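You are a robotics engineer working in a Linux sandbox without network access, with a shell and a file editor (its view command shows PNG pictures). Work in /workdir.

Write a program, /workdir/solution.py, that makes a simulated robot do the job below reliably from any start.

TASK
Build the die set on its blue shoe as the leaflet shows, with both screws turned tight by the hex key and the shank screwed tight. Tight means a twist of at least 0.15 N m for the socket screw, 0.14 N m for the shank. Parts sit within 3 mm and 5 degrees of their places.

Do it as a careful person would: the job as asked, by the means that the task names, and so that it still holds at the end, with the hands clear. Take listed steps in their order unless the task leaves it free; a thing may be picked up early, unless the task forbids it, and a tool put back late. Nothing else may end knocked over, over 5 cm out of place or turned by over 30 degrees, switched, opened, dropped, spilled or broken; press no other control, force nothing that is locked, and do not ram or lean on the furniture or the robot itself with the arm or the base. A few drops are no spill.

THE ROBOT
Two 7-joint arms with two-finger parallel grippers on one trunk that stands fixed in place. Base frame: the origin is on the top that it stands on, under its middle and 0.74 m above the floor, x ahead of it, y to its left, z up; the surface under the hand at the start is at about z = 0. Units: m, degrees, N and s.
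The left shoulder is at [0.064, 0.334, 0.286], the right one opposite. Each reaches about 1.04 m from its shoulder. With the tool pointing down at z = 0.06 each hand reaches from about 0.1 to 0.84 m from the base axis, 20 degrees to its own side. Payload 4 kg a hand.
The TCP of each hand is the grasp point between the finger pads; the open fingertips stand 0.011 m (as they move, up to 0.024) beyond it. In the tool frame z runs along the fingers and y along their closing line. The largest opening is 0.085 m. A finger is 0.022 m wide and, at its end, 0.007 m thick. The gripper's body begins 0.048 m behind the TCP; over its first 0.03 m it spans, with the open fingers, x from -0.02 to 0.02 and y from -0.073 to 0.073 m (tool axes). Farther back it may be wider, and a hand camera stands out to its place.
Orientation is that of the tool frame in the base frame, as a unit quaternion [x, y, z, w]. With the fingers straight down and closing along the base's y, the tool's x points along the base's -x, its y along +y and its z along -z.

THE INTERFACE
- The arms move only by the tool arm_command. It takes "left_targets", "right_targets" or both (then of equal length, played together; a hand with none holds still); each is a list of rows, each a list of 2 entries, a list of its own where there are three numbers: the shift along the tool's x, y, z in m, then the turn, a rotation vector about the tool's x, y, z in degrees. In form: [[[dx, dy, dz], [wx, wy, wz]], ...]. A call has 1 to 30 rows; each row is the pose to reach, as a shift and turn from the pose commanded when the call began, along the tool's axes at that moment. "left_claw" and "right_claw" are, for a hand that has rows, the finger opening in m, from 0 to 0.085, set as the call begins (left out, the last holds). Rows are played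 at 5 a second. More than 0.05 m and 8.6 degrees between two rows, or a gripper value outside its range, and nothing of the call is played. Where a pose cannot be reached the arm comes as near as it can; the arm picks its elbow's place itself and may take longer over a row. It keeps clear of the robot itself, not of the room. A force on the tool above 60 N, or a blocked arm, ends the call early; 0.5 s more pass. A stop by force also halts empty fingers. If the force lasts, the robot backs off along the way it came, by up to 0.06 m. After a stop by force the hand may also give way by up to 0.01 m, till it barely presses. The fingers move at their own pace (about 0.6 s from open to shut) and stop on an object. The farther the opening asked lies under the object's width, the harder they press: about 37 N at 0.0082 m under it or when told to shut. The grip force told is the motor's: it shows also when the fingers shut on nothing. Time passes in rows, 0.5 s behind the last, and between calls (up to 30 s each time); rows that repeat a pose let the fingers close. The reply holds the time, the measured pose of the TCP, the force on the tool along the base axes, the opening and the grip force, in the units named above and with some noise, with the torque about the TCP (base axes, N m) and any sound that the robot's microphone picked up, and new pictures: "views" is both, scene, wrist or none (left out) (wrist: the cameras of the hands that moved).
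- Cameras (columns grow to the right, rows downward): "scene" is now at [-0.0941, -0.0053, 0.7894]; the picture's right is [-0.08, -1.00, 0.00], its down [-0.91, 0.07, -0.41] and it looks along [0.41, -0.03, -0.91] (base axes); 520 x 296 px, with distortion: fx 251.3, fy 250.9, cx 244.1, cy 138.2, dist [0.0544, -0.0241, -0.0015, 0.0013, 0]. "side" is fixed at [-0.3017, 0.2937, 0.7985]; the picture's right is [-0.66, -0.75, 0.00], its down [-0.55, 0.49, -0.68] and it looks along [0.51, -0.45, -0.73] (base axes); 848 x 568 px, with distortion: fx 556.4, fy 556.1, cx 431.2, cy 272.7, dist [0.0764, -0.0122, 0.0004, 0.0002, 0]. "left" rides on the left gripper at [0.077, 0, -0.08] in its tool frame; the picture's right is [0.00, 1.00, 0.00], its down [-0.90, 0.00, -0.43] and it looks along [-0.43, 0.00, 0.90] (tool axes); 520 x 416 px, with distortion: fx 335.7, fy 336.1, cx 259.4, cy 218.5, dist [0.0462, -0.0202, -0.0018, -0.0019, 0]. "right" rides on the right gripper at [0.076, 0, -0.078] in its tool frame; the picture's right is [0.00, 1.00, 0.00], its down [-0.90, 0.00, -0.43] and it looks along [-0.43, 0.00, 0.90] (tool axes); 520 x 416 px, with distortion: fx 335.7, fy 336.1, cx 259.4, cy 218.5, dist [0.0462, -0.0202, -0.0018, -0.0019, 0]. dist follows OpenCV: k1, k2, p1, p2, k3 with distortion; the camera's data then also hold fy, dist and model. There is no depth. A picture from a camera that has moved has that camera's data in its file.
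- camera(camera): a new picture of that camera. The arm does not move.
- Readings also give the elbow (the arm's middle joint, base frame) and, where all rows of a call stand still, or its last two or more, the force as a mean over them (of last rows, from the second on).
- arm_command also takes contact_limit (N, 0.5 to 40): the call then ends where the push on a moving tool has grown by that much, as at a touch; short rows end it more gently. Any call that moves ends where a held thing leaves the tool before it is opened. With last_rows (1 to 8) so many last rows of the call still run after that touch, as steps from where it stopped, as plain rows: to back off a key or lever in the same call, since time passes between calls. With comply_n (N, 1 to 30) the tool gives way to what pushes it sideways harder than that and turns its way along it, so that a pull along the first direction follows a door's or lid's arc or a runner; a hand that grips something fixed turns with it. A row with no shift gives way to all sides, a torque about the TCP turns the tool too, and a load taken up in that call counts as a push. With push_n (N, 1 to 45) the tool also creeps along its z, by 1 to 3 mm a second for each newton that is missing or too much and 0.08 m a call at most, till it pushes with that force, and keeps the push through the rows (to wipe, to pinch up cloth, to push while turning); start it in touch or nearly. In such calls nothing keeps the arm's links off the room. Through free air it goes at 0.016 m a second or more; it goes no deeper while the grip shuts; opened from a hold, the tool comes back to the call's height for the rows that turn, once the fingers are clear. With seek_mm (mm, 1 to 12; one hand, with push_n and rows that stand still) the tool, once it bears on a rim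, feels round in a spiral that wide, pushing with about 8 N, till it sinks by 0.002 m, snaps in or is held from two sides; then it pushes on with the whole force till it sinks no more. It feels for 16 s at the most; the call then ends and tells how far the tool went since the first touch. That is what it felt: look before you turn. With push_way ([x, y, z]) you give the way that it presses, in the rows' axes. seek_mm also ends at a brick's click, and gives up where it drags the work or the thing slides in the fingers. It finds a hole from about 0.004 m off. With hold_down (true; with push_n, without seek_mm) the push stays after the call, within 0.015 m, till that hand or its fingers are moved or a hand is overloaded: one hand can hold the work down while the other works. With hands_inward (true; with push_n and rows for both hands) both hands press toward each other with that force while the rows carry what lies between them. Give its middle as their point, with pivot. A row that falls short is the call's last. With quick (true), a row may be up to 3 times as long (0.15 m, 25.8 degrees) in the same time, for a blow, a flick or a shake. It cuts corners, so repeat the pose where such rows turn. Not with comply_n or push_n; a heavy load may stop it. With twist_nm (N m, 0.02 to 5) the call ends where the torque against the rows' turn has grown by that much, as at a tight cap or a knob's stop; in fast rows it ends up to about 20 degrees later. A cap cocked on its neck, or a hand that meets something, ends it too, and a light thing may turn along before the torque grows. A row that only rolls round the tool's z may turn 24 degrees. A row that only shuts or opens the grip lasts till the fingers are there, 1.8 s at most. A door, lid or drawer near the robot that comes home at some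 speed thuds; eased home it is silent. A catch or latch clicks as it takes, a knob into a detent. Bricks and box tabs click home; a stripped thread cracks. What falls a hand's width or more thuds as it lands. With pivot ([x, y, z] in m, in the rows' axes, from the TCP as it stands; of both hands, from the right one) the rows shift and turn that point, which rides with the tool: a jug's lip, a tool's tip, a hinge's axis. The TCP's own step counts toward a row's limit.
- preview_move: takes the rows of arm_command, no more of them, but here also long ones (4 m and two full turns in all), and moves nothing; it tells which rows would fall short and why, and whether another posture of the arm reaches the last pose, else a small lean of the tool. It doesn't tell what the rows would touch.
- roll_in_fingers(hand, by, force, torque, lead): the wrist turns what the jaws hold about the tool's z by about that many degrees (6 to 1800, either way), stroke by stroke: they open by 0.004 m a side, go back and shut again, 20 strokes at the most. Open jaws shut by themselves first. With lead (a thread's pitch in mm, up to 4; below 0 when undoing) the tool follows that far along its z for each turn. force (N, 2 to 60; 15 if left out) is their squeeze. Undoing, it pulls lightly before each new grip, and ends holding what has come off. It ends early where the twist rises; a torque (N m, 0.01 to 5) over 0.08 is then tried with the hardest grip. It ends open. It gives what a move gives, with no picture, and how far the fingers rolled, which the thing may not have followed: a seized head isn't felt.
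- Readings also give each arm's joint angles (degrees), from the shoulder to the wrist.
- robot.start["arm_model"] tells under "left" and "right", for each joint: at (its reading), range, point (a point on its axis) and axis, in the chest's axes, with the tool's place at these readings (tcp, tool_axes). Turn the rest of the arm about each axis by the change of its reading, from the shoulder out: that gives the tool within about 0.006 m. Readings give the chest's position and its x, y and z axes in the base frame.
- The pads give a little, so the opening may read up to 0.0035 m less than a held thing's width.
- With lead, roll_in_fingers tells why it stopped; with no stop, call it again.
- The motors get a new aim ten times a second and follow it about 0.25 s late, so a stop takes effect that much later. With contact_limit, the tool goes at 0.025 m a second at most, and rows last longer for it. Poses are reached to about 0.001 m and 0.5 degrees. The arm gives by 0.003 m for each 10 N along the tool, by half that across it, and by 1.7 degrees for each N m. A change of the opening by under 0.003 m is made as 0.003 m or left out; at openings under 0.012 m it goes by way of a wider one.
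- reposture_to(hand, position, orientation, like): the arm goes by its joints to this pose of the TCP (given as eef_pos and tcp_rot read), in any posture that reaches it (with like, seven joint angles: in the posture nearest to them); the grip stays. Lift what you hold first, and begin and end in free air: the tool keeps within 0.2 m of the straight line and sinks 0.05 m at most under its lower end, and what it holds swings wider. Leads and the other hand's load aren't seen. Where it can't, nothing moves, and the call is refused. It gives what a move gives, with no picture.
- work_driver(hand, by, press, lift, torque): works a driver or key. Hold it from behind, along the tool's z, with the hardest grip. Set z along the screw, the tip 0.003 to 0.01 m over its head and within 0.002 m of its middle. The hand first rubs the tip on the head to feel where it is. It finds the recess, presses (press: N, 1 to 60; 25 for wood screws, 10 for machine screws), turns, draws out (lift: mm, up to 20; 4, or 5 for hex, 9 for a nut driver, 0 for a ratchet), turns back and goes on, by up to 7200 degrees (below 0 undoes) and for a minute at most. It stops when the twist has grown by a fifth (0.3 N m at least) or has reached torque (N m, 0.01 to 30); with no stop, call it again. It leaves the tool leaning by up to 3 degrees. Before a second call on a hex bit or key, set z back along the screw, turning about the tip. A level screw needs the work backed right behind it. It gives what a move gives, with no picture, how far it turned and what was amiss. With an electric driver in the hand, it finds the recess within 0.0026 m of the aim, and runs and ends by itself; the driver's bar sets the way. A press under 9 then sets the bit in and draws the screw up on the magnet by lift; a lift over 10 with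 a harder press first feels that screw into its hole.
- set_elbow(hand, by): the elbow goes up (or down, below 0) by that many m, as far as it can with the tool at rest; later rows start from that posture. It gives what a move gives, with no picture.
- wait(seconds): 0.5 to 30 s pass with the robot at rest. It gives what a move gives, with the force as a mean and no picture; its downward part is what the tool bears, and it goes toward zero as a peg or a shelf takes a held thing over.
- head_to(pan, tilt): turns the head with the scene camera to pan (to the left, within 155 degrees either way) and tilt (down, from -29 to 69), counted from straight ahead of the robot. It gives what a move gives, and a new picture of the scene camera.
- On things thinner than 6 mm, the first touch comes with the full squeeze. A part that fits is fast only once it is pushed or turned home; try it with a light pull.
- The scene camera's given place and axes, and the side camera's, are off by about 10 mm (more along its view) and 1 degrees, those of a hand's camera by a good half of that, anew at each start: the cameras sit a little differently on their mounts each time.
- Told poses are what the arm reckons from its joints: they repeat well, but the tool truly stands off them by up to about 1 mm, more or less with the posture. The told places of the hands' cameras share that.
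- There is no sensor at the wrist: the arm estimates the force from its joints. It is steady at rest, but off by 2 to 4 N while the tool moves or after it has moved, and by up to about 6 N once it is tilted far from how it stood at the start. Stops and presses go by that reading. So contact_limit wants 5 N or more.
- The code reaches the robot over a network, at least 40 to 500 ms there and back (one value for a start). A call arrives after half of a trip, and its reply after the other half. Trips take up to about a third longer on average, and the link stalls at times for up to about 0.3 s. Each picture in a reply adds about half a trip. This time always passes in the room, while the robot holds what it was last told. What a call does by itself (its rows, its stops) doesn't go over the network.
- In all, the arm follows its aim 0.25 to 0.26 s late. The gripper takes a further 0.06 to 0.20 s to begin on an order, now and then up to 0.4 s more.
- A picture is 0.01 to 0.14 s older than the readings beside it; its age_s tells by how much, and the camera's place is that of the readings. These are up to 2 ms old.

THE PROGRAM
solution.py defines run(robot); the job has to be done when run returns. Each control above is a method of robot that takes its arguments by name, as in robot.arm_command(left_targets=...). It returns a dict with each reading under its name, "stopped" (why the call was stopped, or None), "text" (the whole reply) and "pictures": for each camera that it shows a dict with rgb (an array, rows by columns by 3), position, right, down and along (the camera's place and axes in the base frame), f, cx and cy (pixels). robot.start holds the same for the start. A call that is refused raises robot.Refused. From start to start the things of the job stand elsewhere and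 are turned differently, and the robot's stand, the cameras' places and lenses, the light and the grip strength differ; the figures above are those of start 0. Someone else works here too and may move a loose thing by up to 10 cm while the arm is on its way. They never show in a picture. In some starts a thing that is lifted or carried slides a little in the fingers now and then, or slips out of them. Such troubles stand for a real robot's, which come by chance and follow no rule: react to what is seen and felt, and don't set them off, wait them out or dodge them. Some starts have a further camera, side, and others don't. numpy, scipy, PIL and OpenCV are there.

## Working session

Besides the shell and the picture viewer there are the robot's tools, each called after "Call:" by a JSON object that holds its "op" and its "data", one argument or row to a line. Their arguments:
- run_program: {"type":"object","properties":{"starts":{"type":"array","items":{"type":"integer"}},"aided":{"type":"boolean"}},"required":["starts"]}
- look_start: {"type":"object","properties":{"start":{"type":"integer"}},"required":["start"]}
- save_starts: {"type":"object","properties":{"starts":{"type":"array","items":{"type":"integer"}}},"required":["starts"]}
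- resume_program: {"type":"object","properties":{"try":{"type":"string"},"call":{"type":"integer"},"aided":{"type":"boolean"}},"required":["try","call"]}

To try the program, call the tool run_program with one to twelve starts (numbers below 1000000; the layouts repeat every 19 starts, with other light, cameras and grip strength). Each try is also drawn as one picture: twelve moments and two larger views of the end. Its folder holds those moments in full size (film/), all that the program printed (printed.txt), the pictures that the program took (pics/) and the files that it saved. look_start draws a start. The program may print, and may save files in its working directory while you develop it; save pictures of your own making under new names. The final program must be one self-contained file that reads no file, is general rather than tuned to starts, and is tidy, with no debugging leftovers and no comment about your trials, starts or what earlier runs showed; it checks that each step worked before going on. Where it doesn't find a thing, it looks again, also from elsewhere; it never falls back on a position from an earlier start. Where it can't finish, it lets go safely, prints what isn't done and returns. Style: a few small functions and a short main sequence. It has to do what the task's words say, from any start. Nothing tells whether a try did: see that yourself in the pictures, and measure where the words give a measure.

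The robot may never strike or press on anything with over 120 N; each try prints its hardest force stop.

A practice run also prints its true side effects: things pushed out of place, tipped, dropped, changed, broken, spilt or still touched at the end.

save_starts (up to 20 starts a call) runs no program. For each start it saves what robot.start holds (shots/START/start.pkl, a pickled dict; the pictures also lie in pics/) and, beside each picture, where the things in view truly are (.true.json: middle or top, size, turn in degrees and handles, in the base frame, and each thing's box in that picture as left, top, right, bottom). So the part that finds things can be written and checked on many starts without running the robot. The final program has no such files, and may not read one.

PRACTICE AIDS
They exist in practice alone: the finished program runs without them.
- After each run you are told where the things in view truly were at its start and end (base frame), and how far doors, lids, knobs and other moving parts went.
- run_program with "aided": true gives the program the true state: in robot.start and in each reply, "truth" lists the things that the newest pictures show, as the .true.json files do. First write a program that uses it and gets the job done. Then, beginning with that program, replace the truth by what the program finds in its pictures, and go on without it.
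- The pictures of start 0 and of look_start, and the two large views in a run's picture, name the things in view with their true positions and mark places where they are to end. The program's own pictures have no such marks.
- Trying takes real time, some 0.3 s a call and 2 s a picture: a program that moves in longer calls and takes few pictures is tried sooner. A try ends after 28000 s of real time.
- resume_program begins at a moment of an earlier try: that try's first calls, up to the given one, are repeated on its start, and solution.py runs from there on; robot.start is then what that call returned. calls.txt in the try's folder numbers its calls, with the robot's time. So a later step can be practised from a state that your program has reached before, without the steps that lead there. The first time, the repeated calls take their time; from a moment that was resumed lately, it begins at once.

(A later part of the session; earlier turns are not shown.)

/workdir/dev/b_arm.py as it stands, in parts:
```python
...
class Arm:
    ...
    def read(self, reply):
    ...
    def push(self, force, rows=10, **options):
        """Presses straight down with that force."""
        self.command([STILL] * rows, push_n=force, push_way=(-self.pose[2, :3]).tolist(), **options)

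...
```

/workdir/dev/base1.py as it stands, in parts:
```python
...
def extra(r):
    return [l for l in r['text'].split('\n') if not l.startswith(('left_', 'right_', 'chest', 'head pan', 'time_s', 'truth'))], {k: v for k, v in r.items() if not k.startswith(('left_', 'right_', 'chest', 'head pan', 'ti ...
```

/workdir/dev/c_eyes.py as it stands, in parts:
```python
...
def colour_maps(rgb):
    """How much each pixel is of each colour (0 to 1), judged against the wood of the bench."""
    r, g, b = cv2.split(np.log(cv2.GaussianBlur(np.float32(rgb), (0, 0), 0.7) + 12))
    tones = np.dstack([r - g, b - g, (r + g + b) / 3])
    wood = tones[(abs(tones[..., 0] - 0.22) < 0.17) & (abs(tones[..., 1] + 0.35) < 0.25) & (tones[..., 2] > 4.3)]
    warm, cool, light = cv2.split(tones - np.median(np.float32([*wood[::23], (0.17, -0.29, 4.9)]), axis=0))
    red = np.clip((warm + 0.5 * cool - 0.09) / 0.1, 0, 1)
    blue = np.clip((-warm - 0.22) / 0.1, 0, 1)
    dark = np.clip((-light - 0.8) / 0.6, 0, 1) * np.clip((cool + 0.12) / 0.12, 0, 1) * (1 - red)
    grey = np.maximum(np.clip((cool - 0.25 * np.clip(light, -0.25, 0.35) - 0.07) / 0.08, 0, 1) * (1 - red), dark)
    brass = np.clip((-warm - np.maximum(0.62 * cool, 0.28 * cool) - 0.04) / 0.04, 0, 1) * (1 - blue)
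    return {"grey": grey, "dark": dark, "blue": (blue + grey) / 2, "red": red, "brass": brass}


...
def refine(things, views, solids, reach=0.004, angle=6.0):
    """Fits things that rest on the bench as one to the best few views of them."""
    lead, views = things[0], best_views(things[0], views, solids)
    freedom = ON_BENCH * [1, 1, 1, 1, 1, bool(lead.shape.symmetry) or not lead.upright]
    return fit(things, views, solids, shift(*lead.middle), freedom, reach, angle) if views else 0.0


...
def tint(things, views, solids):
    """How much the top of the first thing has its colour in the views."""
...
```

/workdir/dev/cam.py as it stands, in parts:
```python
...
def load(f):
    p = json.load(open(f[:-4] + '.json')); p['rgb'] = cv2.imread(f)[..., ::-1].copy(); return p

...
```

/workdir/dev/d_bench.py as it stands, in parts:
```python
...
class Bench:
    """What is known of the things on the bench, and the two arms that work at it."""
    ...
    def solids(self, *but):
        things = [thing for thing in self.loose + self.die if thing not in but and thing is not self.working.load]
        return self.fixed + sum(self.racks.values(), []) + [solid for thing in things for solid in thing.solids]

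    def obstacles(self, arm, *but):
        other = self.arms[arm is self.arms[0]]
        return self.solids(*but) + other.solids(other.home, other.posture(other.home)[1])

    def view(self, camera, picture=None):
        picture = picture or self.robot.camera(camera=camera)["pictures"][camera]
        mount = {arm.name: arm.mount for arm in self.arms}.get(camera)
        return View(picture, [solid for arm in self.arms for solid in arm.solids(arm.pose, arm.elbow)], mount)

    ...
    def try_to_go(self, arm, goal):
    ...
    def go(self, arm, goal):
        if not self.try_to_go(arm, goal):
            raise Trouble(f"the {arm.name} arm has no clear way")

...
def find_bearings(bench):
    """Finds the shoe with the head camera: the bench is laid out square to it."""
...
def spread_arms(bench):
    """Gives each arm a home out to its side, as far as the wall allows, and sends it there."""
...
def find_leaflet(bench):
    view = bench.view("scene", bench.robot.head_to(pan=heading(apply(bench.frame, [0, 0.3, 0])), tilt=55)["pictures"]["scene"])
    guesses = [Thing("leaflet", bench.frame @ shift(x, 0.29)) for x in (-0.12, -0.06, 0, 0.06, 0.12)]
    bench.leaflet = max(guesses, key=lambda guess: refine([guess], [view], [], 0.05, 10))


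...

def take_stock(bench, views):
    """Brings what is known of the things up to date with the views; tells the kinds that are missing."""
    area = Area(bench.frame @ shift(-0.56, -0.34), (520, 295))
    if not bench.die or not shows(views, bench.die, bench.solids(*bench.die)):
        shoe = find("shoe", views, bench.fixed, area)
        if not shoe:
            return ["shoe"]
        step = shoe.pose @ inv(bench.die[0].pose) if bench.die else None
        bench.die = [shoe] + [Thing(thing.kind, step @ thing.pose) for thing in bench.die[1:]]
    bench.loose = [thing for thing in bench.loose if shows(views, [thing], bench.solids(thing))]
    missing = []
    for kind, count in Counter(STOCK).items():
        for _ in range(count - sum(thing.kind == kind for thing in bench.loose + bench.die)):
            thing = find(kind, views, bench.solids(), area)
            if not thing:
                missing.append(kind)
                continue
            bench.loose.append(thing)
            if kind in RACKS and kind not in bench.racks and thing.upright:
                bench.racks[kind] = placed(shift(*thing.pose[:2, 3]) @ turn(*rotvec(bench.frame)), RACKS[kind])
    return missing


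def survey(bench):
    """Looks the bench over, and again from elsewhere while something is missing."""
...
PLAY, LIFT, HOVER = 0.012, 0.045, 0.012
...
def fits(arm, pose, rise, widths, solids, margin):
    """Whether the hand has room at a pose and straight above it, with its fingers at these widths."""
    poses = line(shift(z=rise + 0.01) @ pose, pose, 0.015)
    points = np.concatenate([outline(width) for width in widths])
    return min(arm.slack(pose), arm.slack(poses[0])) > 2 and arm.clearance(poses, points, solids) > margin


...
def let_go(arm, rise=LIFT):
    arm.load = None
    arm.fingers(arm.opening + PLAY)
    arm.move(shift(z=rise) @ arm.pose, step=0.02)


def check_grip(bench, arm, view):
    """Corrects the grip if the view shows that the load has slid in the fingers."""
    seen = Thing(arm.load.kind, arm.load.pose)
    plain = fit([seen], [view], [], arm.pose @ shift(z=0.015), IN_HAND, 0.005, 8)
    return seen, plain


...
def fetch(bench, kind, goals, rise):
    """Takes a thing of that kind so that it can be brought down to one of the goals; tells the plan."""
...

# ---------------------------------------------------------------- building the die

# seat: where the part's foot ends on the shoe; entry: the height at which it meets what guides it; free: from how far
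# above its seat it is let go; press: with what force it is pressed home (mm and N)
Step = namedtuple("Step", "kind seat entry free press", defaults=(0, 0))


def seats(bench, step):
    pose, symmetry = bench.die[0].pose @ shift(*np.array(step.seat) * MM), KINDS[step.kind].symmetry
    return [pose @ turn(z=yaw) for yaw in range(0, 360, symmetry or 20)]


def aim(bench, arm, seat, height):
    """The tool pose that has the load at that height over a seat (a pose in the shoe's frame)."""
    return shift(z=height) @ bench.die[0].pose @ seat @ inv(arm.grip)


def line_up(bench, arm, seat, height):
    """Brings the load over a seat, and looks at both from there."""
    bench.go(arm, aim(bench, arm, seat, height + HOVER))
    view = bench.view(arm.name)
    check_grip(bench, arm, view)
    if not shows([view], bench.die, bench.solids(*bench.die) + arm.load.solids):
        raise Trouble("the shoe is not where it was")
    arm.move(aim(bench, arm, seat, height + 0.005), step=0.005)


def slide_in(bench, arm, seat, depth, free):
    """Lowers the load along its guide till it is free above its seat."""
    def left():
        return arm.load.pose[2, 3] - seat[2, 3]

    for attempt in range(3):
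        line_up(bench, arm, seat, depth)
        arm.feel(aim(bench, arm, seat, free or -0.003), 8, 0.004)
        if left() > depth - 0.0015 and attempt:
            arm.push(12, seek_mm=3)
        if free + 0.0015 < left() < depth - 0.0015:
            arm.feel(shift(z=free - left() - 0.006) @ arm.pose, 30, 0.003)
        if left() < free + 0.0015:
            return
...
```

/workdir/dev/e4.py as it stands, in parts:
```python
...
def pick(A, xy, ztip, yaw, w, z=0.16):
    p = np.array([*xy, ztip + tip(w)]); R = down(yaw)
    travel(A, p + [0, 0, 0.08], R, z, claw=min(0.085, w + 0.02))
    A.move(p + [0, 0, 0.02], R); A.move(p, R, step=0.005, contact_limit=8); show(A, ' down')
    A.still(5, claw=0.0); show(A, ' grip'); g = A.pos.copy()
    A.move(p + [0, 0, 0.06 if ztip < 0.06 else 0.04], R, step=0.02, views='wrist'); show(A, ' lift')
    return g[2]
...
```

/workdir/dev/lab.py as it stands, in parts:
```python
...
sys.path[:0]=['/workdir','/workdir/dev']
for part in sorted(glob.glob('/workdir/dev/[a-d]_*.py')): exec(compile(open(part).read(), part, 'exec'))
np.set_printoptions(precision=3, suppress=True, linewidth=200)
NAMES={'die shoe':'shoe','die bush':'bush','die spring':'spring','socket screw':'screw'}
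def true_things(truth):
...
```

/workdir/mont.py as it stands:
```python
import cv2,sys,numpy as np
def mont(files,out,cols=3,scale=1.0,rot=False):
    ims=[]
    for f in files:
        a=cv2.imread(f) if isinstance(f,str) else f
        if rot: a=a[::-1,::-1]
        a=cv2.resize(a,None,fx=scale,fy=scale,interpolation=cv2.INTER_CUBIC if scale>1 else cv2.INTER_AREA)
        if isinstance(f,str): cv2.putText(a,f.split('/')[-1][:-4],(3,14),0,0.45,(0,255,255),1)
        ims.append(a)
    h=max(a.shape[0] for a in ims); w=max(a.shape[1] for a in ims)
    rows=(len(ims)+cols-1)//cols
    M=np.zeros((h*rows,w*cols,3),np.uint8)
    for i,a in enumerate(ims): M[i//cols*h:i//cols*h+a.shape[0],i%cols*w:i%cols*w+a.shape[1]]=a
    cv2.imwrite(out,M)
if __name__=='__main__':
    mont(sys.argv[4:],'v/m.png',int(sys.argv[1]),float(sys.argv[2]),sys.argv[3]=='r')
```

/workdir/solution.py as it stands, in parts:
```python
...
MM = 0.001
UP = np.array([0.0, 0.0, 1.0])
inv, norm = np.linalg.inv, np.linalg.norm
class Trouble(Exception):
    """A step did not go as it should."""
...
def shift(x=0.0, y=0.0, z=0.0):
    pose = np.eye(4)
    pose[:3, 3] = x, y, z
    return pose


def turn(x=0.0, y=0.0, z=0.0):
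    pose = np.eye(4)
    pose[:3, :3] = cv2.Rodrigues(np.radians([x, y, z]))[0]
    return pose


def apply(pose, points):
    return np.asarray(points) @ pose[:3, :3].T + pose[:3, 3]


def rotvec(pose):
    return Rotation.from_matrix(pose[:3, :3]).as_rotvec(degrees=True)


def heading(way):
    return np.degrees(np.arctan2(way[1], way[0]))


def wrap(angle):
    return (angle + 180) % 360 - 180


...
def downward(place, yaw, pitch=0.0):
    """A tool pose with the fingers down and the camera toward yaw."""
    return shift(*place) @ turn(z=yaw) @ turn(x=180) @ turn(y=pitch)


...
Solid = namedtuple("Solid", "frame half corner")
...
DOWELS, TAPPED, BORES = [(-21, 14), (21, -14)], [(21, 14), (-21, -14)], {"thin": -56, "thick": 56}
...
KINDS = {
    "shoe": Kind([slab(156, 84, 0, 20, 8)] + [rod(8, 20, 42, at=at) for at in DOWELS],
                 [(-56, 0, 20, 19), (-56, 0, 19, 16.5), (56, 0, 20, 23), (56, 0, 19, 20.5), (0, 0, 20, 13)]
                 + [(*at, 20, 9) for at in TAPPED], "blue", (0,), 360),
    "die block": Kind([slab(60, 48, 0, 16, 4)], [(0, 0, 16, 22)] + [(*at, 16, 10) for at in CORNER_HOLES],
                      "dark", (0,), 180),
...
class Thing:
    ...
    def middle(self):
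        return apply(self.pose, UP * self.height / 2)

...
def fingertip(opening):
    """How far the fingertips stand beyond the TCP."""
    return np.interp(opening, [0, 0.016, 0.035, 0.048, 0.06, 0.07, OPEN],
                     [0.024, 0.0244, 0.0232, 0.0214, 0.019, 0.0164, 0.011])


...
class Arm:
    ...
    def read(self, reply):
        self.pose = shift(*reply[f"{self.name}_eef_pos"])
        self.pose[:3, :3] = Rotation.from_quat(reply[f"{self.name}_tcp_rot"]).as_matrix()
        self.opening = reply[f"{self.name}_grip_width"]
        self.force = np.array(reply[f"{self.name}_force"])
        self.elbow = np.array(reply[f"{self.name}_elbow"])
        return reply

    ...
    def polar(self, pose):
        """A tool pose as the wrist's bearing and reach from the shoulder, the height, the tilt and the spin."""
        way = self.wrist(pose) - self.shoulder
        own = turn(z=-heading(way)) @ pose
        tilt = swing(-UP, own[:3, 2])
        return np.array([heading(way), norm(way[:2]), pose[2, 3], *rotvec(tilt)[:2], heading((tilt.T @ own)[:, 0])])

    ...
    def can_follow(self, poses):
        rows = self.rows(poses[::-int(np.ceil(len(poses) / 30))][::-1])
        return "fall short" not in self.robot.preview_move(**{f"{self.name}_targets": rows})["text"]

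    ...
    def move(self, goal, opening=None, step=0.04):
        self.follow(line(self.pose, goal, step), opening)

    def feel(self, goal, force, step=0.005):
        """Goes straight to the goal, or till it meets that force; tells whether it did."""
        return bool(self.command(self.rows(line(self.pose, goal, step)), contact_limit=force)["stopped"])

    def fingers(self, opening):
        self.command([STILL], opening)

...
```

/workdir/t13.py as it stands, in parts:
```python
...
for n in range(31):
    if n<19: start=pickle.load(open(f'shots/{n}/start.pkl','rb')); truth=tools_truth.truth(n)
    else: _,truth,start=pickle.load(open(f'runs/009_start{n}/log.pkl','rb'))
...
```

View /workdir/v/m.png

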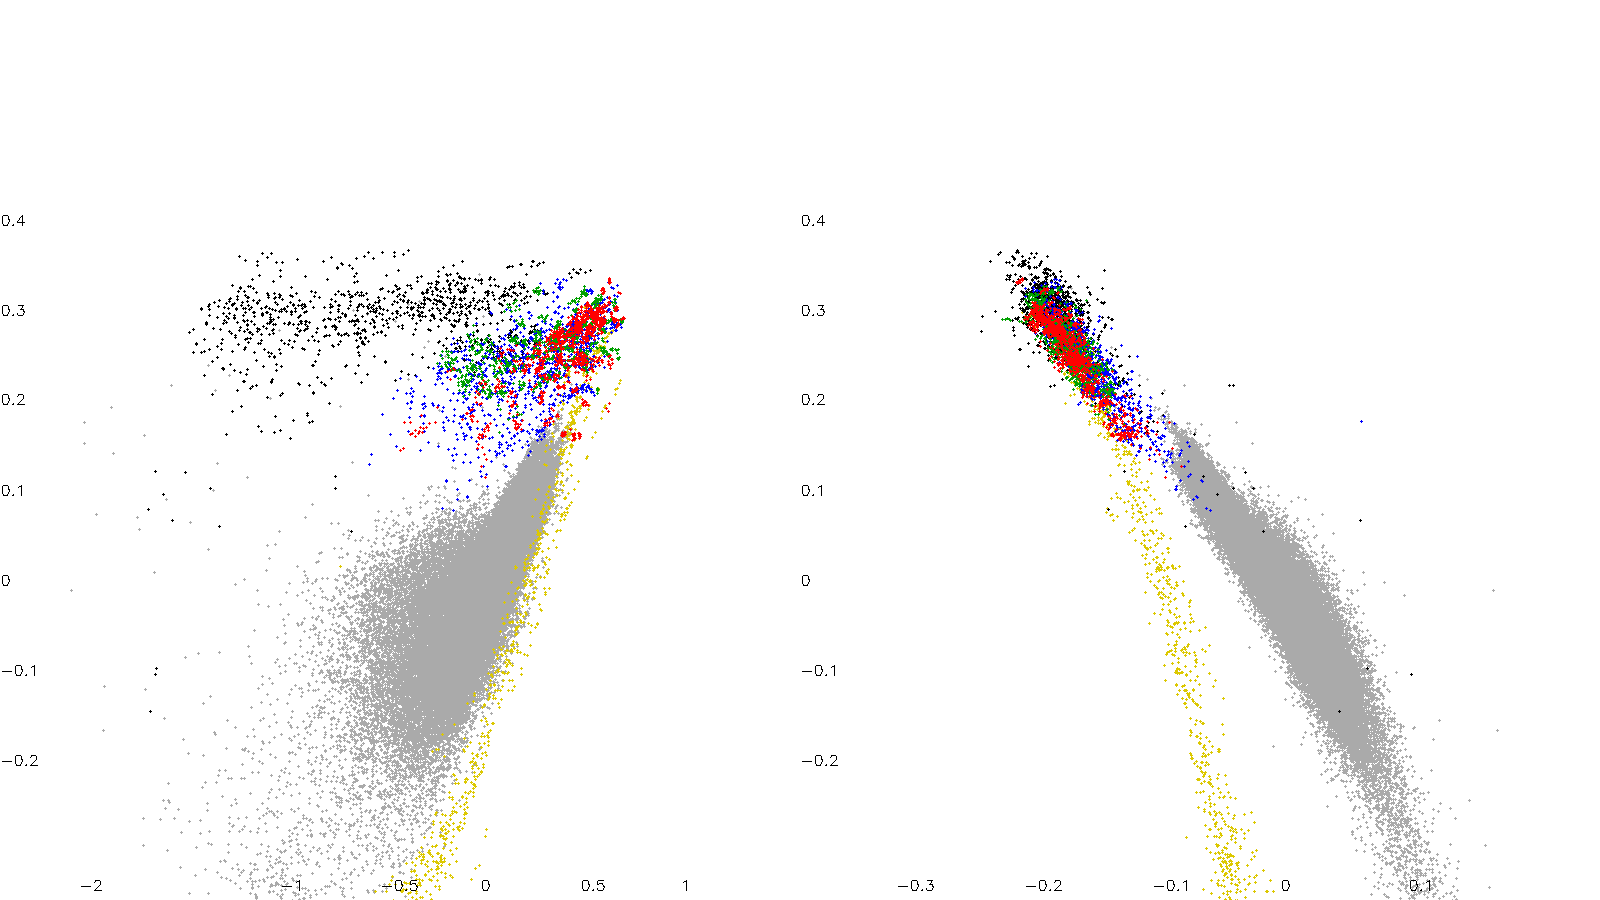

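```bash
cd /workdir && cat > t19.py <<'EOF'
import numpy as np, cv2
R=np.load('/tmp/tones.npy')
warm,cool,light=R[:,2:5].T; sat=np.clip((R[:,5]-R[:,6])/0.47,0.6,1.15)
def rep(name,g,k=1):
    print(name,'pos',' '.join('%.2f'%g[(R[:,0]==n)&((R[:,1]==k)if k>2 else (R[:,1]==1)|(R[:,1]==2))].mean() for n in range(19,31)),'| bush %.2f'%g[R[:,1]==3].mean(),'neg',' '.join('%.3f'%g[(R[:,0]==n)&(R[:,1]==0)].mean() for n in range(19,31)))
rep('old',np.clip((cool - 0.25 * np.clip(light, -0.25, 0.35) - 0.07) / 0.08, 0, 1))
w,c=warm/sat,cool/sat
rep('nrm',np.clip((c - 0.25 * np.clip(light, -0.25, 0.35) - 0.07) / 0.08, 0, 1))
rep('nr2',np.clip((c - 0.2 * np.clip(light, -0.25, 0.3) - 0.08) / 0.07, 0, 1))
rep('nr3',np.clip((c/2-w*0.8 - 0.2 * np.clip(light, -0.25, 0.3) - 0.08) / 0.07, 0, 1))
rep('nr4',np.clip((c/2-w*0.8 - 0.15 * np.clip(light, -0.25, 0.3) - 0.10) / 0.07, 0, 1))
rep('brass',np.clip((-warm - np.maximum(0.62 * cool, 0.28 * cool) - 0.04) / 0.04, 0, 1),5)
rep('brass',np.clip((-w - np.maximum(0.62 * c, 0.28 * c) - 0.04) / 0.04, 0, 1),5)
rep('brass',np.clip((-w - np.maximum(0.5 * c, 0.3 * c) - 0.035) / 0.04, 0, 1),5)
EOF
python3 t19.py
```

```text
old pos 0.99 1.00 1.00 1.00 0.98 0.97 0.98 1.00 1.00 1.00 1.00 0.68 | bush 0.94 neg 0.010 0.003 0.005 0.004 0.003 0.006 0.000 0.004 0.011 0.010 0.005 0.003
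nrm pos 1.00 1.00 1.00 1.00 1.00 1.00 0.91 1.00 1.00 1.00 1.00 1.00 | bush 0.98 neg 0.012 0.001 0.005 0.003 0.004 0.004 0.000 0.003 0.010 0.009 0.004 0.014
nr2 pos 1.00 1.00 1.00 1.00 1.00 1.00 0.94 1.00 1.00 1.00 1.00 1.00 | bush 0.98 neg 0.006 0.001 0.002 0.002 0.002 0.006 0.000 0.001 0.005 0.009 0.002 0.017
nr3 pos 1.00 1.00 1.00 1.00 1.00 1.00 0.96 1.00 1.00 1.00 1.00 1.00 | bush 0.98 neg 0.001 0.000 0.000 0.001 0.001 0.001 0.000 0.000 0.001 0.001 0.001 0.011
nr4 pos 1.00 1.00 1.00 1.00 1.00 1.00 0.93 1.00 1.00 1.00 1.00 1.00 | bush 0.97 neg 0.000 0.000 0.000 0.001 0.001 0.000 0.000 0.000 0.000 0.001 0.001 0.006
brass pos 0.98 0.54 0.92 0.37 0.49 0.87 0.51 0.94 0.94 0.78 0.42 0.62 | bush 0.00 neg 0.000 0.000 0.000 0.000 0.000 0.000 0.000 0.000 0.000 0.000 0.000 0.000
brass pos 0.98 0.53 0.93 0.36 0.53 0.87 0.49 0.90 0.86 0.78 0.40 0.65 | bush 0.00 neg 0.000 0.000 0.000 0.000 0.000 0.000 0.000 0.000 0.000 0.000 0.000 0.000
brass pos 0.99 0.65 0.98 0.44 0.74 0.90 0.60 0.98 0.97 0.82 0.55 0.78 | bush 0.07 neg 0.000 0.000 0.000 0.000 0.000 0.000 0.000 0.000 0.000 0.000 0.000 0.001
```

```bash
cd /workdir && python3 - <<'EOF'
s=open('dev/c_eyes.py').read()
old=s[s.index('    warm, cool, light = cv2.split(tones - np.median'):s.index('    return {"grey": grey')]
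new='''    wood = np.median(np.float32([*wood[::23], (0.17, -0.29, 4.9)]), axis=0)
    richness = np.clip((wood[0] - wood[1]) / 0.47, 0.6, 1.1)
    warm, cool, light = cv2.split((tones - wood) / np.float32([richness, richness, 1]))
    red = np.clip((warm + 0.5 * cool - 0.09) / 0.1, 0, 1)
    blue = np.clip((-warm - 0.22) / 0.1, 0, 1)
    dark = np.clip((-light - 0.8) / 0.6, 0, 1) * np.clip((cool + 0.12) / 0.12, 0, 1) * (1 - red)
    steel = np.clip((0.5 * cool - 0.8 * warm - 0.15 * np.clip(light, -0.25, 0.3) - 0.1) / 0.07, 0, 1)
    grey = np.maximum(steel * (1 - red), dark)
    brass = np.clip((-warm - np.maximum(0.53 * cool, 0.3 * cool) - 0.035) / 0.04, 0, 1) * (1 - blue)
'''
s=s.replace(old,new)
open('dev/c_eyes.py','w').write(s)
EOF
(python3 t15.py 19 20 21 22 23 24 > /tmp/a.txt 2>&1 &  python3 t15.py 25 26 27 28 29 30 > /tmp/b.txt 2>&1; wait); cat /tmp/a.txt /tmp/b.txt; head -30 runs/009_start23/calls.txt; cat dev/e4.py | head -90
```

```text
19 leaflet [-0.872 -3.365] 0.6 [-0.938  2.164] -0.6 missing [] 25s
   screw 0.09(0.41,0.22,t0.04) d1.2 f0.04 s0.08
20 leaflet [-21.334  24.807] 4.1 [-1.239  1.46 ] -0.4 missing [] 25s
   screw 0.07(0.37,0.20,t0.15) d0.7 f0.03 s0.05
21 leaflet [15.052  4.711] -2.1 [45.18   0.865] 0.1 missing [] 28s
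   
22 leaflet [-14.591  12.056] 0.6 [-42.342   2.063] -0.4 missing [] 26s
   
23 leaflet [6.636 0.597] 0.3 [ 0.62  -0.271] 0.2 missing [] 29s
   punch 0.12(0.75,0.16,t0.85) d1.7 f0.08 s0.08
24 leaflet [12.363 36.619] -1.0 [-3.668  9.135] 2.2 missing [] 30s
   screw 0.11(0.39,0.28,t0.16) d0.5 f0.06 s0.09; punch 0.22(0.72,0.31,t0.57) d0.6 f0.16 s0.00; bush 0.23(0.72,0.32,t0.59) d1.4 f0.15 s0.10
25 leaflet [ 1.249 31.48 ] -0.0 [0.395 0.971] 0.1 missing [] 26s
   screw 0.10(0.34,0.28,t0.10) d1.4 f0.04 s0.08
26 leaflet [-10.474  -8.453] 0.8 [-0.167  0.559] 0.0 missing [] 30s
   screw 0.14(0.47,0.31,t0.14) d2.5 f0.05 s0.10; screw 0.10(0.42,0.24,t0.12) d1.0 f0.05 s0.08
27 leaflet [21.831 28.577] 0.4 [0.077 0.842] -0.5 missing [] 28s
   thin pi 0.16(0.68,0.24,t0.66) d0.6 f0.11 s0.00
28 leaflet [-11.535  42.531] 1.0 [6.469 3.566] 3.1 missing [] 31s
   screw 0.17(0.53,0.32,t0.21) d0.7 f0.10 s0.13; punch 0.22(0.78,0.27,t0.65) d1.9 f0.14 s0.00
29 leaflet [-4.217  8.86 ] 1.0 [0.848 1.342] -0.4 missing [] 23s
   
30 leaflet [-4.4   20.692] 1.7 [-1.449  1.688] 0.5 missing [] 28s
   thick p 0.16(0.73,0.22,t0.81) d0.8 f0.10 s0.00; thin pi 0.17(0.70,0.24,t0.75) d0.7 f0.11 s0.00
1 3.1 s arm_command
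2 4.5 s set_elbow
3 4.8 s preview_move
4 10.3 s arm_command
5 13.3 s arm_command
6 13.6 s preview_move
7 19.1 s arm_command
8 19.4 s camera
9 19.8 s preview_move
10 22.3 s arm_command
11 22.6 s camera
12 23.0 s preview_move
13 25.0 s arm_command
14 25.2 s camera
15 25.7 s preview_move
16 27.8 s arm_command
17 28.1 s camera
18 28.5 s preview_move
19 30.5 s arm_command
20 30.8 s camera
21 31.2 s preview_move
22 33.9 s arm_command
23 34.2 s camera
24 34.6 s preview_move
25 36.5 s arm_command
26 36.8 s camera
27 37.2 s preview_move
28 39.2 s arm_command
29 39.5 s camera
30 40.0 s preview_move
def show(A, tag, r=None):
    r = A.last
    print(f"{tag} t={r['time_s']:.0f} pos={(A.pos*1000).round(1)} F={A.force} T={A.torque} w={A.width} g={A.grip}", [l[:330] for l in extra(r)[0] if 'joints allow' not in l])
def park(A):
    if A.pos[2] < 0.28: A.move([A.pos[0], A.pos[1], 0.3])
    if abs(A.pos[1]) < 0.55: travel(A, [0.3, 0.6 * A.side, 0.3], down(50 * A.side), 0.3)
def wrap(a): return (a + 180) % 360 - 180
def tip(w): return np.interp(w, [0, .012, .02, .035, .048, .06, .07, .085], [.024, .0244, .0243, .0232, .0214, .019, .0164, .011])
def polar(A, pos, R):
    W = np.array(pos) - R[:, 2] * 0.3095 - A.shoulder
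    az = np.degrees(np.arctan2(W[1], W[0]))
    ax = np.cross([0, 0, -1], R[:, 2]); n = np.linalg.norm(ax)
    tilt = ax / max(n, 1e-9) * np.arctan2(n, -R[2, 2])
    x = Rot.from_rotvec(-tilt).apply(R[:, 0])
    return np.array([az, np.hypot(*W[:2]), pos[2], *tilt[:2], wrap(np.degrees(np.arctan2(x[1], x[0])) - az)])
def unpolar(A, s):
    R = Rot.from_rotvec([s[3], s[4], 0]).as_matrix() @ down(s[0] + s[5])
    p = A.shoulder + rz(s[0]) @ [s[1], 0, 0] + R[:, 2] * 0.3095; p[2] = s[2]
    return p, R
def travel(A, pos, R, z, claw=None, **kw):
    a, b = polar(A, A.pos, A.rot), polar(A, pos, R)
    a2, b2 = a.copy(), b.copy(); a2[2] = b2[2] = max(z, min(a[2], b[2]))
    a2[2] = max(a2[2], a[2]); b2[2] = max(b2[2], b[2])
    way = []
    for u, v in ((a, a2), (a2, b2), (b2, b)):
        d = abs(v - u)
        n = int(np.ceil(max(np.linalg.norm([np.radians(d[0]) * 0.7 + np.hypot(d[3], d[4]) * 0.31, d[1], d[2]]) / 0.045, (abs(v[0] + v[5] - u[0] - u[5]) + np.degrees(np.hypot(d[3], d[4]))) / 8) - 1e-3))
        way += [unpolar(A, u + (v - u) * (i + 1) / n) for i in range(n)]
    while way:
        rows = [[(A.rot.T @ (p - A.pos)).tolist(), Rot.from_matrix(A.rot.T @ r).as_rotvec(degrees=True).tolist()] for p, r in way[:20]]
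        way = way[20:]
        r = A.cmd(rows, claw, **({} if way else kw))
        if r['stopped']: show(A, 'travel stopped'); break
def best_yaw(A, pos, yaws):
    return min(yaws, key=lambda y: abs(polar(A, pos, down(y))[5]))
def pick(A, xy, ztip, yaw, w, z=0.16):
    p = np.array([*xy, ztip + tip(w)]); R = down(yaw)
    travel(A, p + [0, 0, 0.08], R, z, claw=min(0.085, w + 0.02))
    A.move(p + [0, 0, 0.02], R); A.move(p, R, step=0.005, contact_limit=8); show(A, ' down')
    A.still(5, claw=0.0); show(A, ' grip'); g = A.pos.copy()
    A.move(p + [0, 0, 0.06 if ztip < 0.06 else 0.04], R, step=0.02, views='wrist'); show(A, ' lift')
    return g[2]
def insert(A, xy, z_in, z_end, yaw, w, z=0.16, force=10):
    R = down(yaw)
    travel(A, [*xy, z_in + 0.02], R, z)
    A.move([*xy, z_in + 0.005], R, views='wrist'); show(A, ' hover')
    A.move([*xy, z_end - 0.002], R, step=0.003, contact_limit=force); show(A, f' in {z_in*1e3:.1f} end {z_end*1e3:.1f}')
    if A.pos[2] > z_end + 0.0015:
        A.still(10, push_n=15, seek_mm=3); show(A, ' seek')
    A.still(3, claw=min(0.085, w + 0.012)); show(A, ' open')
    A.shift([0, 0, 0.07], 3, views='wrist')
    print('   ', [(t['name'], t['centre'], t['yaw'], t['tilt']) for t in A.last['truth'] if abs(t['centre'][0] - .325) < .04 and abs(t['centre'][1]) < .08 and 'shoe' not in t['name']])
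def handover(A, B, off, up_a, wB, depth):
    """off: the part's top in A's frame, up_a: its axis in A's frame"""
    H = np.array([0.32, 0.0, 0.19]); zA = np.array([0, -A.side, -1]) / 2 ** .5; up = np.array([0, -A.side, 1]) / 2 ** .5
    RA = np.c_[up, np.cross(zA, up), zA] @ np.array([up_a, np.cross([0, 0, 1], np.sign(up_a[0]) * np.array([1, 0, 0])), np.cross(up_a, [0, np.sign(up_a[0]), 0])])
    RB = np.c_[[1.0, 0, 0], np.cross(-up, [1.0, 0, 0]), -up]
    travel(A, H - RA @ off, RA, 0.18)
    pB = H + up * (tip(wB) - depth)
    travel(B, pB + up * 0.06, RB, 0.2, claw=wB + 0.016, views='wrist')
    B.move(pB + up * 0.02, RB, views='wrist')
    B.move(pB, RB, step=0.005, contact_limit=6); show(B, ' take')
    B.still(5, claw=0); show(B, ' shut'); show(A, ' giver')
    A.still(3, claw=min(0.085, A.width + 0.015))
    B.move(pB + up * 0.06, RB, step=0.02, views='wrist'); show(B, ' away')
    A.move(A.pos - A.rot[:, 2] * 0.05); park(A)
def run(robot):
    L, R = Arm(robot, 'left'), Arm(robot, 'right')
    S = np.array([0.325, 0.0])
    for A in (L, R):
        A.move([A.pos[0], A.pos[1], 0.32]); A.swing([0.3, 0.6 * A.side, 0.32], down(50 * A.side))
    print('block'); g = pick(R, (0.264, 0.298), 0.003, best_yaw(R, (0.264, 0.298, 0), (22, -158)), 0.048)
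    insert(R, S, g + 0.042, g + 0.020, 90, 0.048)
    print('bush'); g = pick(R, (0.206, 0.185), 0.008, 70, 0.02)
    insert(R, S, g + 0.036, g + 0.030, 0, 0.02)
    R.move([*S, 0.07], down(0), claw=0, hold=2); R.move([*S, 0.055], down(0), step=0.003, contact_limit=15); show(R, 'press bush 60')
    park(R)
    print('stripper'); g = pick(L, (0.349, 0.202), 0.002, best_yaw(L, (0.349, 0.202, 0), (39, -141)), 0.048)
    insert(L, S, g + 0.042, g + 0.036, -90, 0.048)
    for c, a, hole in (((0.228, -0.169), -92, (0.339, -0.021)), ((0.148, -0.262), -58, (0.311, 0.021))):
        print('screw'); u = rz(a) @ [1, 0, 0]
        y = best_yaw(L, (*c, 0), (a, a + 180)); sg = 1 if y == a else -1
        g = pick(L, np.array(c) - u[:2] * 0.008, 0.001, y, 0.008)
        handover(L, R, np.array([0.031 * sg, 0, g - 0.0066]), np.array([sg * 0.998, 0, -0.065]), 0.013, 0.013)
        z = tip(0.013) - 0.013 + 0.046
        insert(R, hole, 0.048 + z, 0.020 + z, 50, 0.013, force=6)
        park(R)
```

```bash
cd /workdir && python3 - <<'EOF'
s=open('dev/d_bench.py').read()
i=s.index('# ---------------------------------------------------------------- building the die')
open('dev/d_bench.py','w').write(s[:i].rstrip()+'\n')
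open('dev/e_build.py','w').write('''# ---------------------------------------------------------------- building the die

def aim(bench, arm, seat, height):
    """The tool pose that has the load at that height over a seat (a pose in the shoe's frame)."""
    return shift(z=height) @ bench.die[0].pose @ seat @ inv(arm.grip)


def line_up(bench, arm, seat, height):
    """Brings the load over a seat, and looks at both from there."""
    bench.go(arm, aim(bench, arm, seat, height + HOVER))
    view = bench.view(arm.name)
    check_grip(bench, arm, view)
    if not shows([view], bench.die, bench.solids(*bench.die) + arm.load.solids):
        raise Trouble("the shoe is not where it was")
    arm.move(aim(bench, arm, seat, height + 0.005), step=0.005)


def slide_in(bench, arm, seat, depth, free):
    """Lowers the load along its guide till it is free above its seat."""
    def left():
        return arm.load.pose[2, 3] - seat[2, 3]

    for attempt in range(3):
        line_up(bench, arm, seat, depth)
        arm.feel(aim(bench, arm, seat, free or -0.003), 8, 0.004)
        if left() > depth - 0.0015 and attempt:
            arm.push(12, seek_mm=3)
        if free + 0.0015 < left() < depth - 0.0015:
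            arm.feel(shift(z=free - left() - 0.006) @ arm.pose, 30, 0.003)
        if left() < free + 0.0015:
            return
        arm.move(shift(z=depth + HOVER - left()) @ arm.pose, step=0.01)
    raise Trouble(f"the {arm.load.kind} does not go in")


def fit_part(bench, kind, place, entry, free=0.0):
    """Puts a part's foot at a place on the shoe. It meets its guide at the height entry, and is let go
    from free above its place (mm)."""
    depth, free = (entry - place[2]) * MM, free * MM
    above = shift(z=free) @ bench.die[0].pose @ shift(*np.array(place) * MM)
    goals = [above @ turn(z=yaw) for yaw in range(0, 360, KINDS[kind].symmetry or 20)]
    plan = fetch(bench, kind, goals, depth - free + HOVER)
    arm, thing, seat = plan.arm, plan.arm.load, inv(bench.die[0].pose) @ shift(z=-free) @ plan.goal
    slide_in(bench, arm, seat, depth, free)
    if kind == "shank":
        screw_on(arm)
    let_go(arm, max(depth, LIFT))
    thing.pose = bench.die[0].pose @ seat
    bench.loose.remove(thing)
    bench.die.append(thing)


def press_home(bench, force):
    """Presses on the part that was fitted last with the shut fingertips."""
    arm, thing = bench.working, bench.die[-1]
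    top = apply(thing.pose, UP * thing.height)
    arm.fingers(0)
    poses = [downward(top + UP * fingertip(0), yaw) for yaw in range(0, 360, 30)]
    for pose in sorted(poses, key=lambda pose: norm(rotvec(inv(arm.pose) @ pose))):
        if fits(arm, shift(z=0.004) @ pose, 0.02, [0], bench.obstacles(arm), 0.002) and bench.try_to_go(arm, shift(z=0.02) @ pose):
            arm.feel(shift(z=-0.002) @ pose, 10, 0.003)
            arm.push(force)
            arm.push(5, 4)
            proud = arm.pose[2, 3] - pose[2, 3]
            arm.move(shift(z=LIFT) @ arm.pose)
            if proud > 0.0015:
                raise Trouble(f"the {thing.kind} does not go home")
            return
    raise Trouble(f"the {thing.kind} cannot be pressed")


def screw_on(arm):
    for _ in range(3):
        reply = arm.read(arm.robot.roll_in_fingers(hand=arm.name, by=1440, force=20, torque=0.25, lead=2))
        if "twist" in reply["text"]:
            return


def tighten_screws(bench):
    screws = [thing for thing in bench.die if thing.kind == "screw"]
    goals = [screws[0].pose @ shift(z=screws[0].height) @ turn(z=yaw) for yaw in range(0, 360, 20)]
    plan = fetch(bench, "hex key", goals, HOVER + 0.005)
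    arm, stand = plan.arm, shift(z=-LIFT) @ plan.arm.load.pose
    head = inv(screws[0].pose) @ plan.goal
    for screw in screws:
        for _ in range(4):
            line_up(bench, arm, inv(bench.die[0].pose) @ screw.pose @ head, 0.001)
            reply = arm.read(arm.robot.work_driver(hand=arm.name, by=3600, press=10, lift=5, torque=0.3))
            sunk = screw.pose[2, 3] + screw.height - arm.load.pose[2, 3]
            arm.move(shift(z=sunk + 0.015) @ arm.pose, step=0.01)
            if "twist" in reply["text"]:
                break
        screw.pose = shift(z=-0.01) @ screw.pose
    bench.go(arm, shift(z=LIFT) @ stand @ inv(arm.grip))
    check_grip(bench, arm, bench.view(arm.name))
    arm.feel(stand @ inv(arm.grip), 8, 0.004)
    let_go(arm)


STEPS = {
    "die block": (fit_part, "die block", (0, 0, 20), 42),
    "bush": (fit_part, "bush", (0, 0, 20), 36, 10.5),
    "pressing the bush": (press_home, 45),
    "stripper plate": (fit_part, "stripper plate", (0, 0, 36), 42),
    "first screw": (fit_part, "screw", (*TAPPED[0], 20), 48, 8),
    "second screw": (fit_part, "screw", (*TAPPED[1], 20), 48, 8),
    "tightening the screws": (tighten_screws,),
    "thin pillar": (fit_part, "thin pillar", (-56, 0, 3), 20),
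    "thick pillar": (fit_part, "thick pillar", (56, 0, 3), 20),
    "first spring": (fit_part, "spring", (-56, 0, 20), 103),
    "second spring": (fit_part, "spring", (56, 0, 20), 103),
    "top plate": (fit_part, "top plate", (0, 0, 70), 103),
    "punch": (fit_part, "punch", (0, 0, 40.5), 90.5, 8),
    "shank": (fit_part, "shank", (0, 0, 88), 96.5),
}


def recover(bench):
    arm = bench.working
    if arm.load and arm.opening > 0.004:
        raise Trouble("still holding")
    let_go(arm)
    survey(bench)


def carry_out(bench, name):
    action, *details = STEPS[name]
    for attempt in range(3):
        try:
            return action(bench, *details)
        except Trouble:
            if attempt == 2:
                raise
            recover(bench)


def run(robot):
    bench, left = Bench(robot), list(STEPS)
    try:
        find_bearings(bench)
        spread_arms(bench)
        find_leaflet(bench)
        survey(bench)
        while left:
            carry_out(bench, left[0])
            left.pop(0)
    except (Trouble, robot.Refused) as trouble:
        print(f"Stopped because {trouble}. Not done: {', '.join(left)}.")
    bench.go(bench.working, bench.working.home)
''')
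EOF
sed -i "s#\[a-d\]_\*.py#[a-e]_*.py#" dev/lab.py
cat > dev/wrap.py <<'EOF'
# ================================================================ development wrapper (not part of the final file)
import pickle as _pk, time as _time, traceback as _tb, re as _re
np.set_printoptions(precision=1, suppress=True, linewidth=200)
_NAMES = {'die shoe': 'shoe', 'die bush': 'bush', 'die spring': 'spring', 'socket screw': 'screw'}
_S = dict(n=0, t=0.0, truth=[], bench=None, recs=[], quiet=False)
def P(*a): print(f"[{_S['n']} {_S['t']:.0f}s]", *a, file=open('log.txt', 'a'))
def _special(text):
    return ' | '.join(l for l in text.split('\n') if l.strip() and not _re.match(r'^(time_s|left_|right_|chest |head pan|truth|\s|New picture|Picture)', l))[:420]
class _Robot:
    def __init__(s, robot): s.r = robot; s.start = robot.start; s.Refused = robot.Refused
    def __getattr__(s, name):
        f = getattr(s.r, name)
        def call(**k):
            try: r = f(**k)
            except Exception as e:
                _S['n'] += 1; P('REFUSED', name, str(e)[:300]); raise
            _S['n'] += 1; _S['t'] = r.get('time_s', _S['t'])
            if r.get('pictures') and 'truth' in r: _S['truth'] = r['truth']
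            opts = {a: b for a, b in k.items() if 'targets' not in a and a != 'push_way'}
            hand = k.get('hand') or ('left' if 'left_targets' in k else 'right')
            if name == 'preview_move':
                if 'fall short' in r['text']: P('preview:', r['text'][:200].replace('\n', ' '))
            elif name not in ('camera', 'set_elbow', 'head_to') and (r.get('stopped') or set(opts) - {hand + '_claw'} or opts.get(hand + '_claw') == 0 or 'sound' in r['text'].lower()):
                b = _S['bench']; a = b.arms[hand == 'right']; ld = ''
                if a.load:
                    p = shift(*r[hand + '_eef_pos']); p[:3, :3] = Rotation.from_quat(r[hand + '_tcp_rot']).as_matrix()
                    q = inv(b.die[0].pose) @ p @ a.grip; ld = f"load {q[:3, 3] * 1000} tilt {np.degrees(np.arccos(min(q[2, 2], 1))):.1f}"
                P(' ', name[:8], hand[0], ' '.join(f'{x[:7]}={y}' for x, y in opts.items() if x != 'hand'), f"z={r[hand + '_eef_pos'][2] * 1000:.1f} F={np.array(r[hand + '_force'])} w={r[hand + '_grip_width'] * 1000:.1f}", ld, _special(r['text']))
            return r
        return call
def _err(thing):
    c = [t for t in _S['truth'] if _NAMES.get(t['name'], t['name']) == thing.kind]
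    if not c: return ''
    t = min(c, key=lambda t: norm(thing.middle - t['centre']))
    return f"err {(thing.middle - t['centre']) * 1000} tilt {t['tilt']}" + (f" yaw {(heading(thing.pose[:, 0]) - t['yaw'] + 90) % 180 - 90:.1f}" if thing.shape.symmetry else '')
def _state(b): return dict(die=[(t.kind, t.pose) for t in b.die], loose=[(t.kind, t.pose) for t in b.loose], fixed=[tuple(s) for s in b.fixed], racks={k: [tuple(s) for s in v] for k, v in b.racks.items()}, frame=b.frame, working=b.arms.index(b.working),
                           arms=[dict(home=a.home, mount=a.mount, grip=a.grip, pose=a.pose, elbow=a.elbow, opening=a.opening, load=b.loose.index(a.load) if a.load in b.loose else None) for a in b.arms], n=_S['n'], truth=_S['truth'])
def _restore(b, st):
    b.die = [Thing(*t) for t in st['die']]; b.loose = [Thing(*t) for t in st['loose']]; b.fixed = [Solid(*s) for s in st['fixed']]
    b.racks = {k: [Solid(*s) for s in v] for k, v in st['racks'].items()}; b.frame = st['frame']; b.working = b.arms[st['working']]
    for a, d in zip(b.arms, st['arms']):
        a.home, a.mount, a.grip, a.pose, a.elbow, a.opening = d['home'], d['mount'], d['grip'], d['pose'], d['elbow'], d['opening']
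        a.load = None if d['load'] is None else b.loose[d['load']]
def _patch(name, after=None, before=None):
    f = globals()[name]
    def g(*a, **k):
        if before: before(*a, **k)
        t0 = _time.process_time(); r = f(*a, **k); _S['cpu'] = _time.process_time() - t0
        if after: after(r, *a, **k)
        return r
    globals()[name] = g
_init = Bench.__init__
def _binit(s, robot): _init(s, robot); _S['bench'] = s
Bench.__init__ = _binit
_view = Bench.view
def _bview(s, camera, picture=None):
    v = _view(s, camera, picture)
    _pk.dump((_S['n'], camera, _tb.extract_stack()[-2].name, _state(s)), open('views.pkl', 'ab')); return v
Bench.view = _bview
def _tinit(s, text): Exception.__init__(s, text); P('TROUBLE', text)
Trouble.__init__ = _tinit
def _before_step(b, name):
    _pk.dump(_state(b), open(f"state_{name.replace(' ', '_')}.pkl", 'wb')); P('==', name)
    if name == STOP_AT: raise Trouble('dev stop')
_patch('carry_out', before=_before_step)
_patch('take_stock', lambda r, b, v: P('stock: missing', r, len(v), 'views', f"{_S['cpu']:.0f}s", '; '.join(f"{t.kind} {t.middle[:2] * 1000}" + ('' if t.upright else ' L') for t in b.die[:1] + b.loose)))
_patch('choose', lambda p, b, t, *a: P(' choose', t.kind, f"{_S['cpu']:.1f}s", p and f"{p.arm.name} w {p.width} pitch {np.degrees(np.arcsin(-p.pick[2, 0])):.0f} spin {p.arm.polar(p.pick)[5]:.0f} -> pitch {np.degrees(np.arcsin(-(p.goal @ inv(t.pose) @ p.pick)[2, 0])):.0f} spin {p.arm.polar(p.goal @ inv(t.pose) @ p.pick)[5]:.0f}"))
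exec(EXTRA)
_run = run
def run(robot):
    try:
        if RESUME:
            st = _pk.load(open(f"/workdir/runs/{RESUME[0]}/state_{RESUME[1].replace(' ', '_')}.pkl", 'rb')); _S['n'] = st['n']
            first = _pk.load(open(f"/workdir/runs/{RESUME[0]}/start.pkl", 'rb')); _pk.dump(first, open('start.pkl', 'wb'))
            r = _Robot(robot); r.start = first; b = Bench(r); _restore(b, st)
            names = list(STEPS)
            for name in names[names.index(RESUME[1]):]: carry_out(b, name)
            b.go(b.working, b.working.home)
        else:
            _pk.dump(dict(robot.start), open('start.pkl', 'wb'))
            _run(_Robot(robot))
        P('END')
    except Exception:
        P(_tb.format_exc()); print('CRASH', _tb.format_exc()[-300:])
EOF
cat > dev/extra.py <<'EOF'
def shows(views, things, solids):
    p0 = things[0].pose; e = refine(things, views, solids); c = tint(things, views, solids); d = inv(p0) @ things[0].pose
    ok = e > 0.1
    if len(views) == 1 or not ok: P('  shows', things[0].kind, f"edge {e:.2f} tint {c:.2f} moved {d[:2, 3] * 1000} {rotvec(d)[2]:.1f}", _err(things[0]))
    return ok
def _grip(r, b, arm, view):
    seen, plain = r; d = inv(arm.pose @ shift(z=0.015)) @ seen.pose @ inv(arm.load.pose) @ arm.pose @ shift(z=0.015)
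    P('  grip', f"edge {plain:.2f} slide {d[:3, 3] * 1000} {rotvec(d)[1]:.1f}", 'belief', _err(arm.load), 'seen', _err(seen))
_patch('check_grip', _grip)
EOF
cat > build.py <<'EOF'
"""python3 build.py final | dev [stop=STEP] [resume=RUN:STEP]"""
import sys, glob, pickle
core='\n\n\n'.join(open(p).read().strip() for p in sorted(glob.glob('dev/[a-e]_*.py')))+'\n'
if sys.argv[1]=='final': open('solution.py','w').write(core)
else:
    o=dict(a.split('=',1) for a in sys.argv[2:]); res=tuple(o['resume'].split(':')) if 'resume' in o else None
    open('solution.py','w').write(core+f"\n\nSTOP_AT={o.get('stop')!r}\nRESUME={res!r}\nEXTRA={open('dev/extra.py').read()!r}\n"+open('dev/wrap.py').read())
    if res: print('call',pickle.load(open(f"runs/{res[0]}/state_{res[1].replace(' ','_')}.pkl",'rb'))['n'])
compile(open('solution.py').read(),'solution.py','exec')
EOF
python3 build.py dev "stop=tightening the screws"; python3 -m pyflakes solution.py 2>&1 | head
```

```text
python3.13: No module named pyflakes
```

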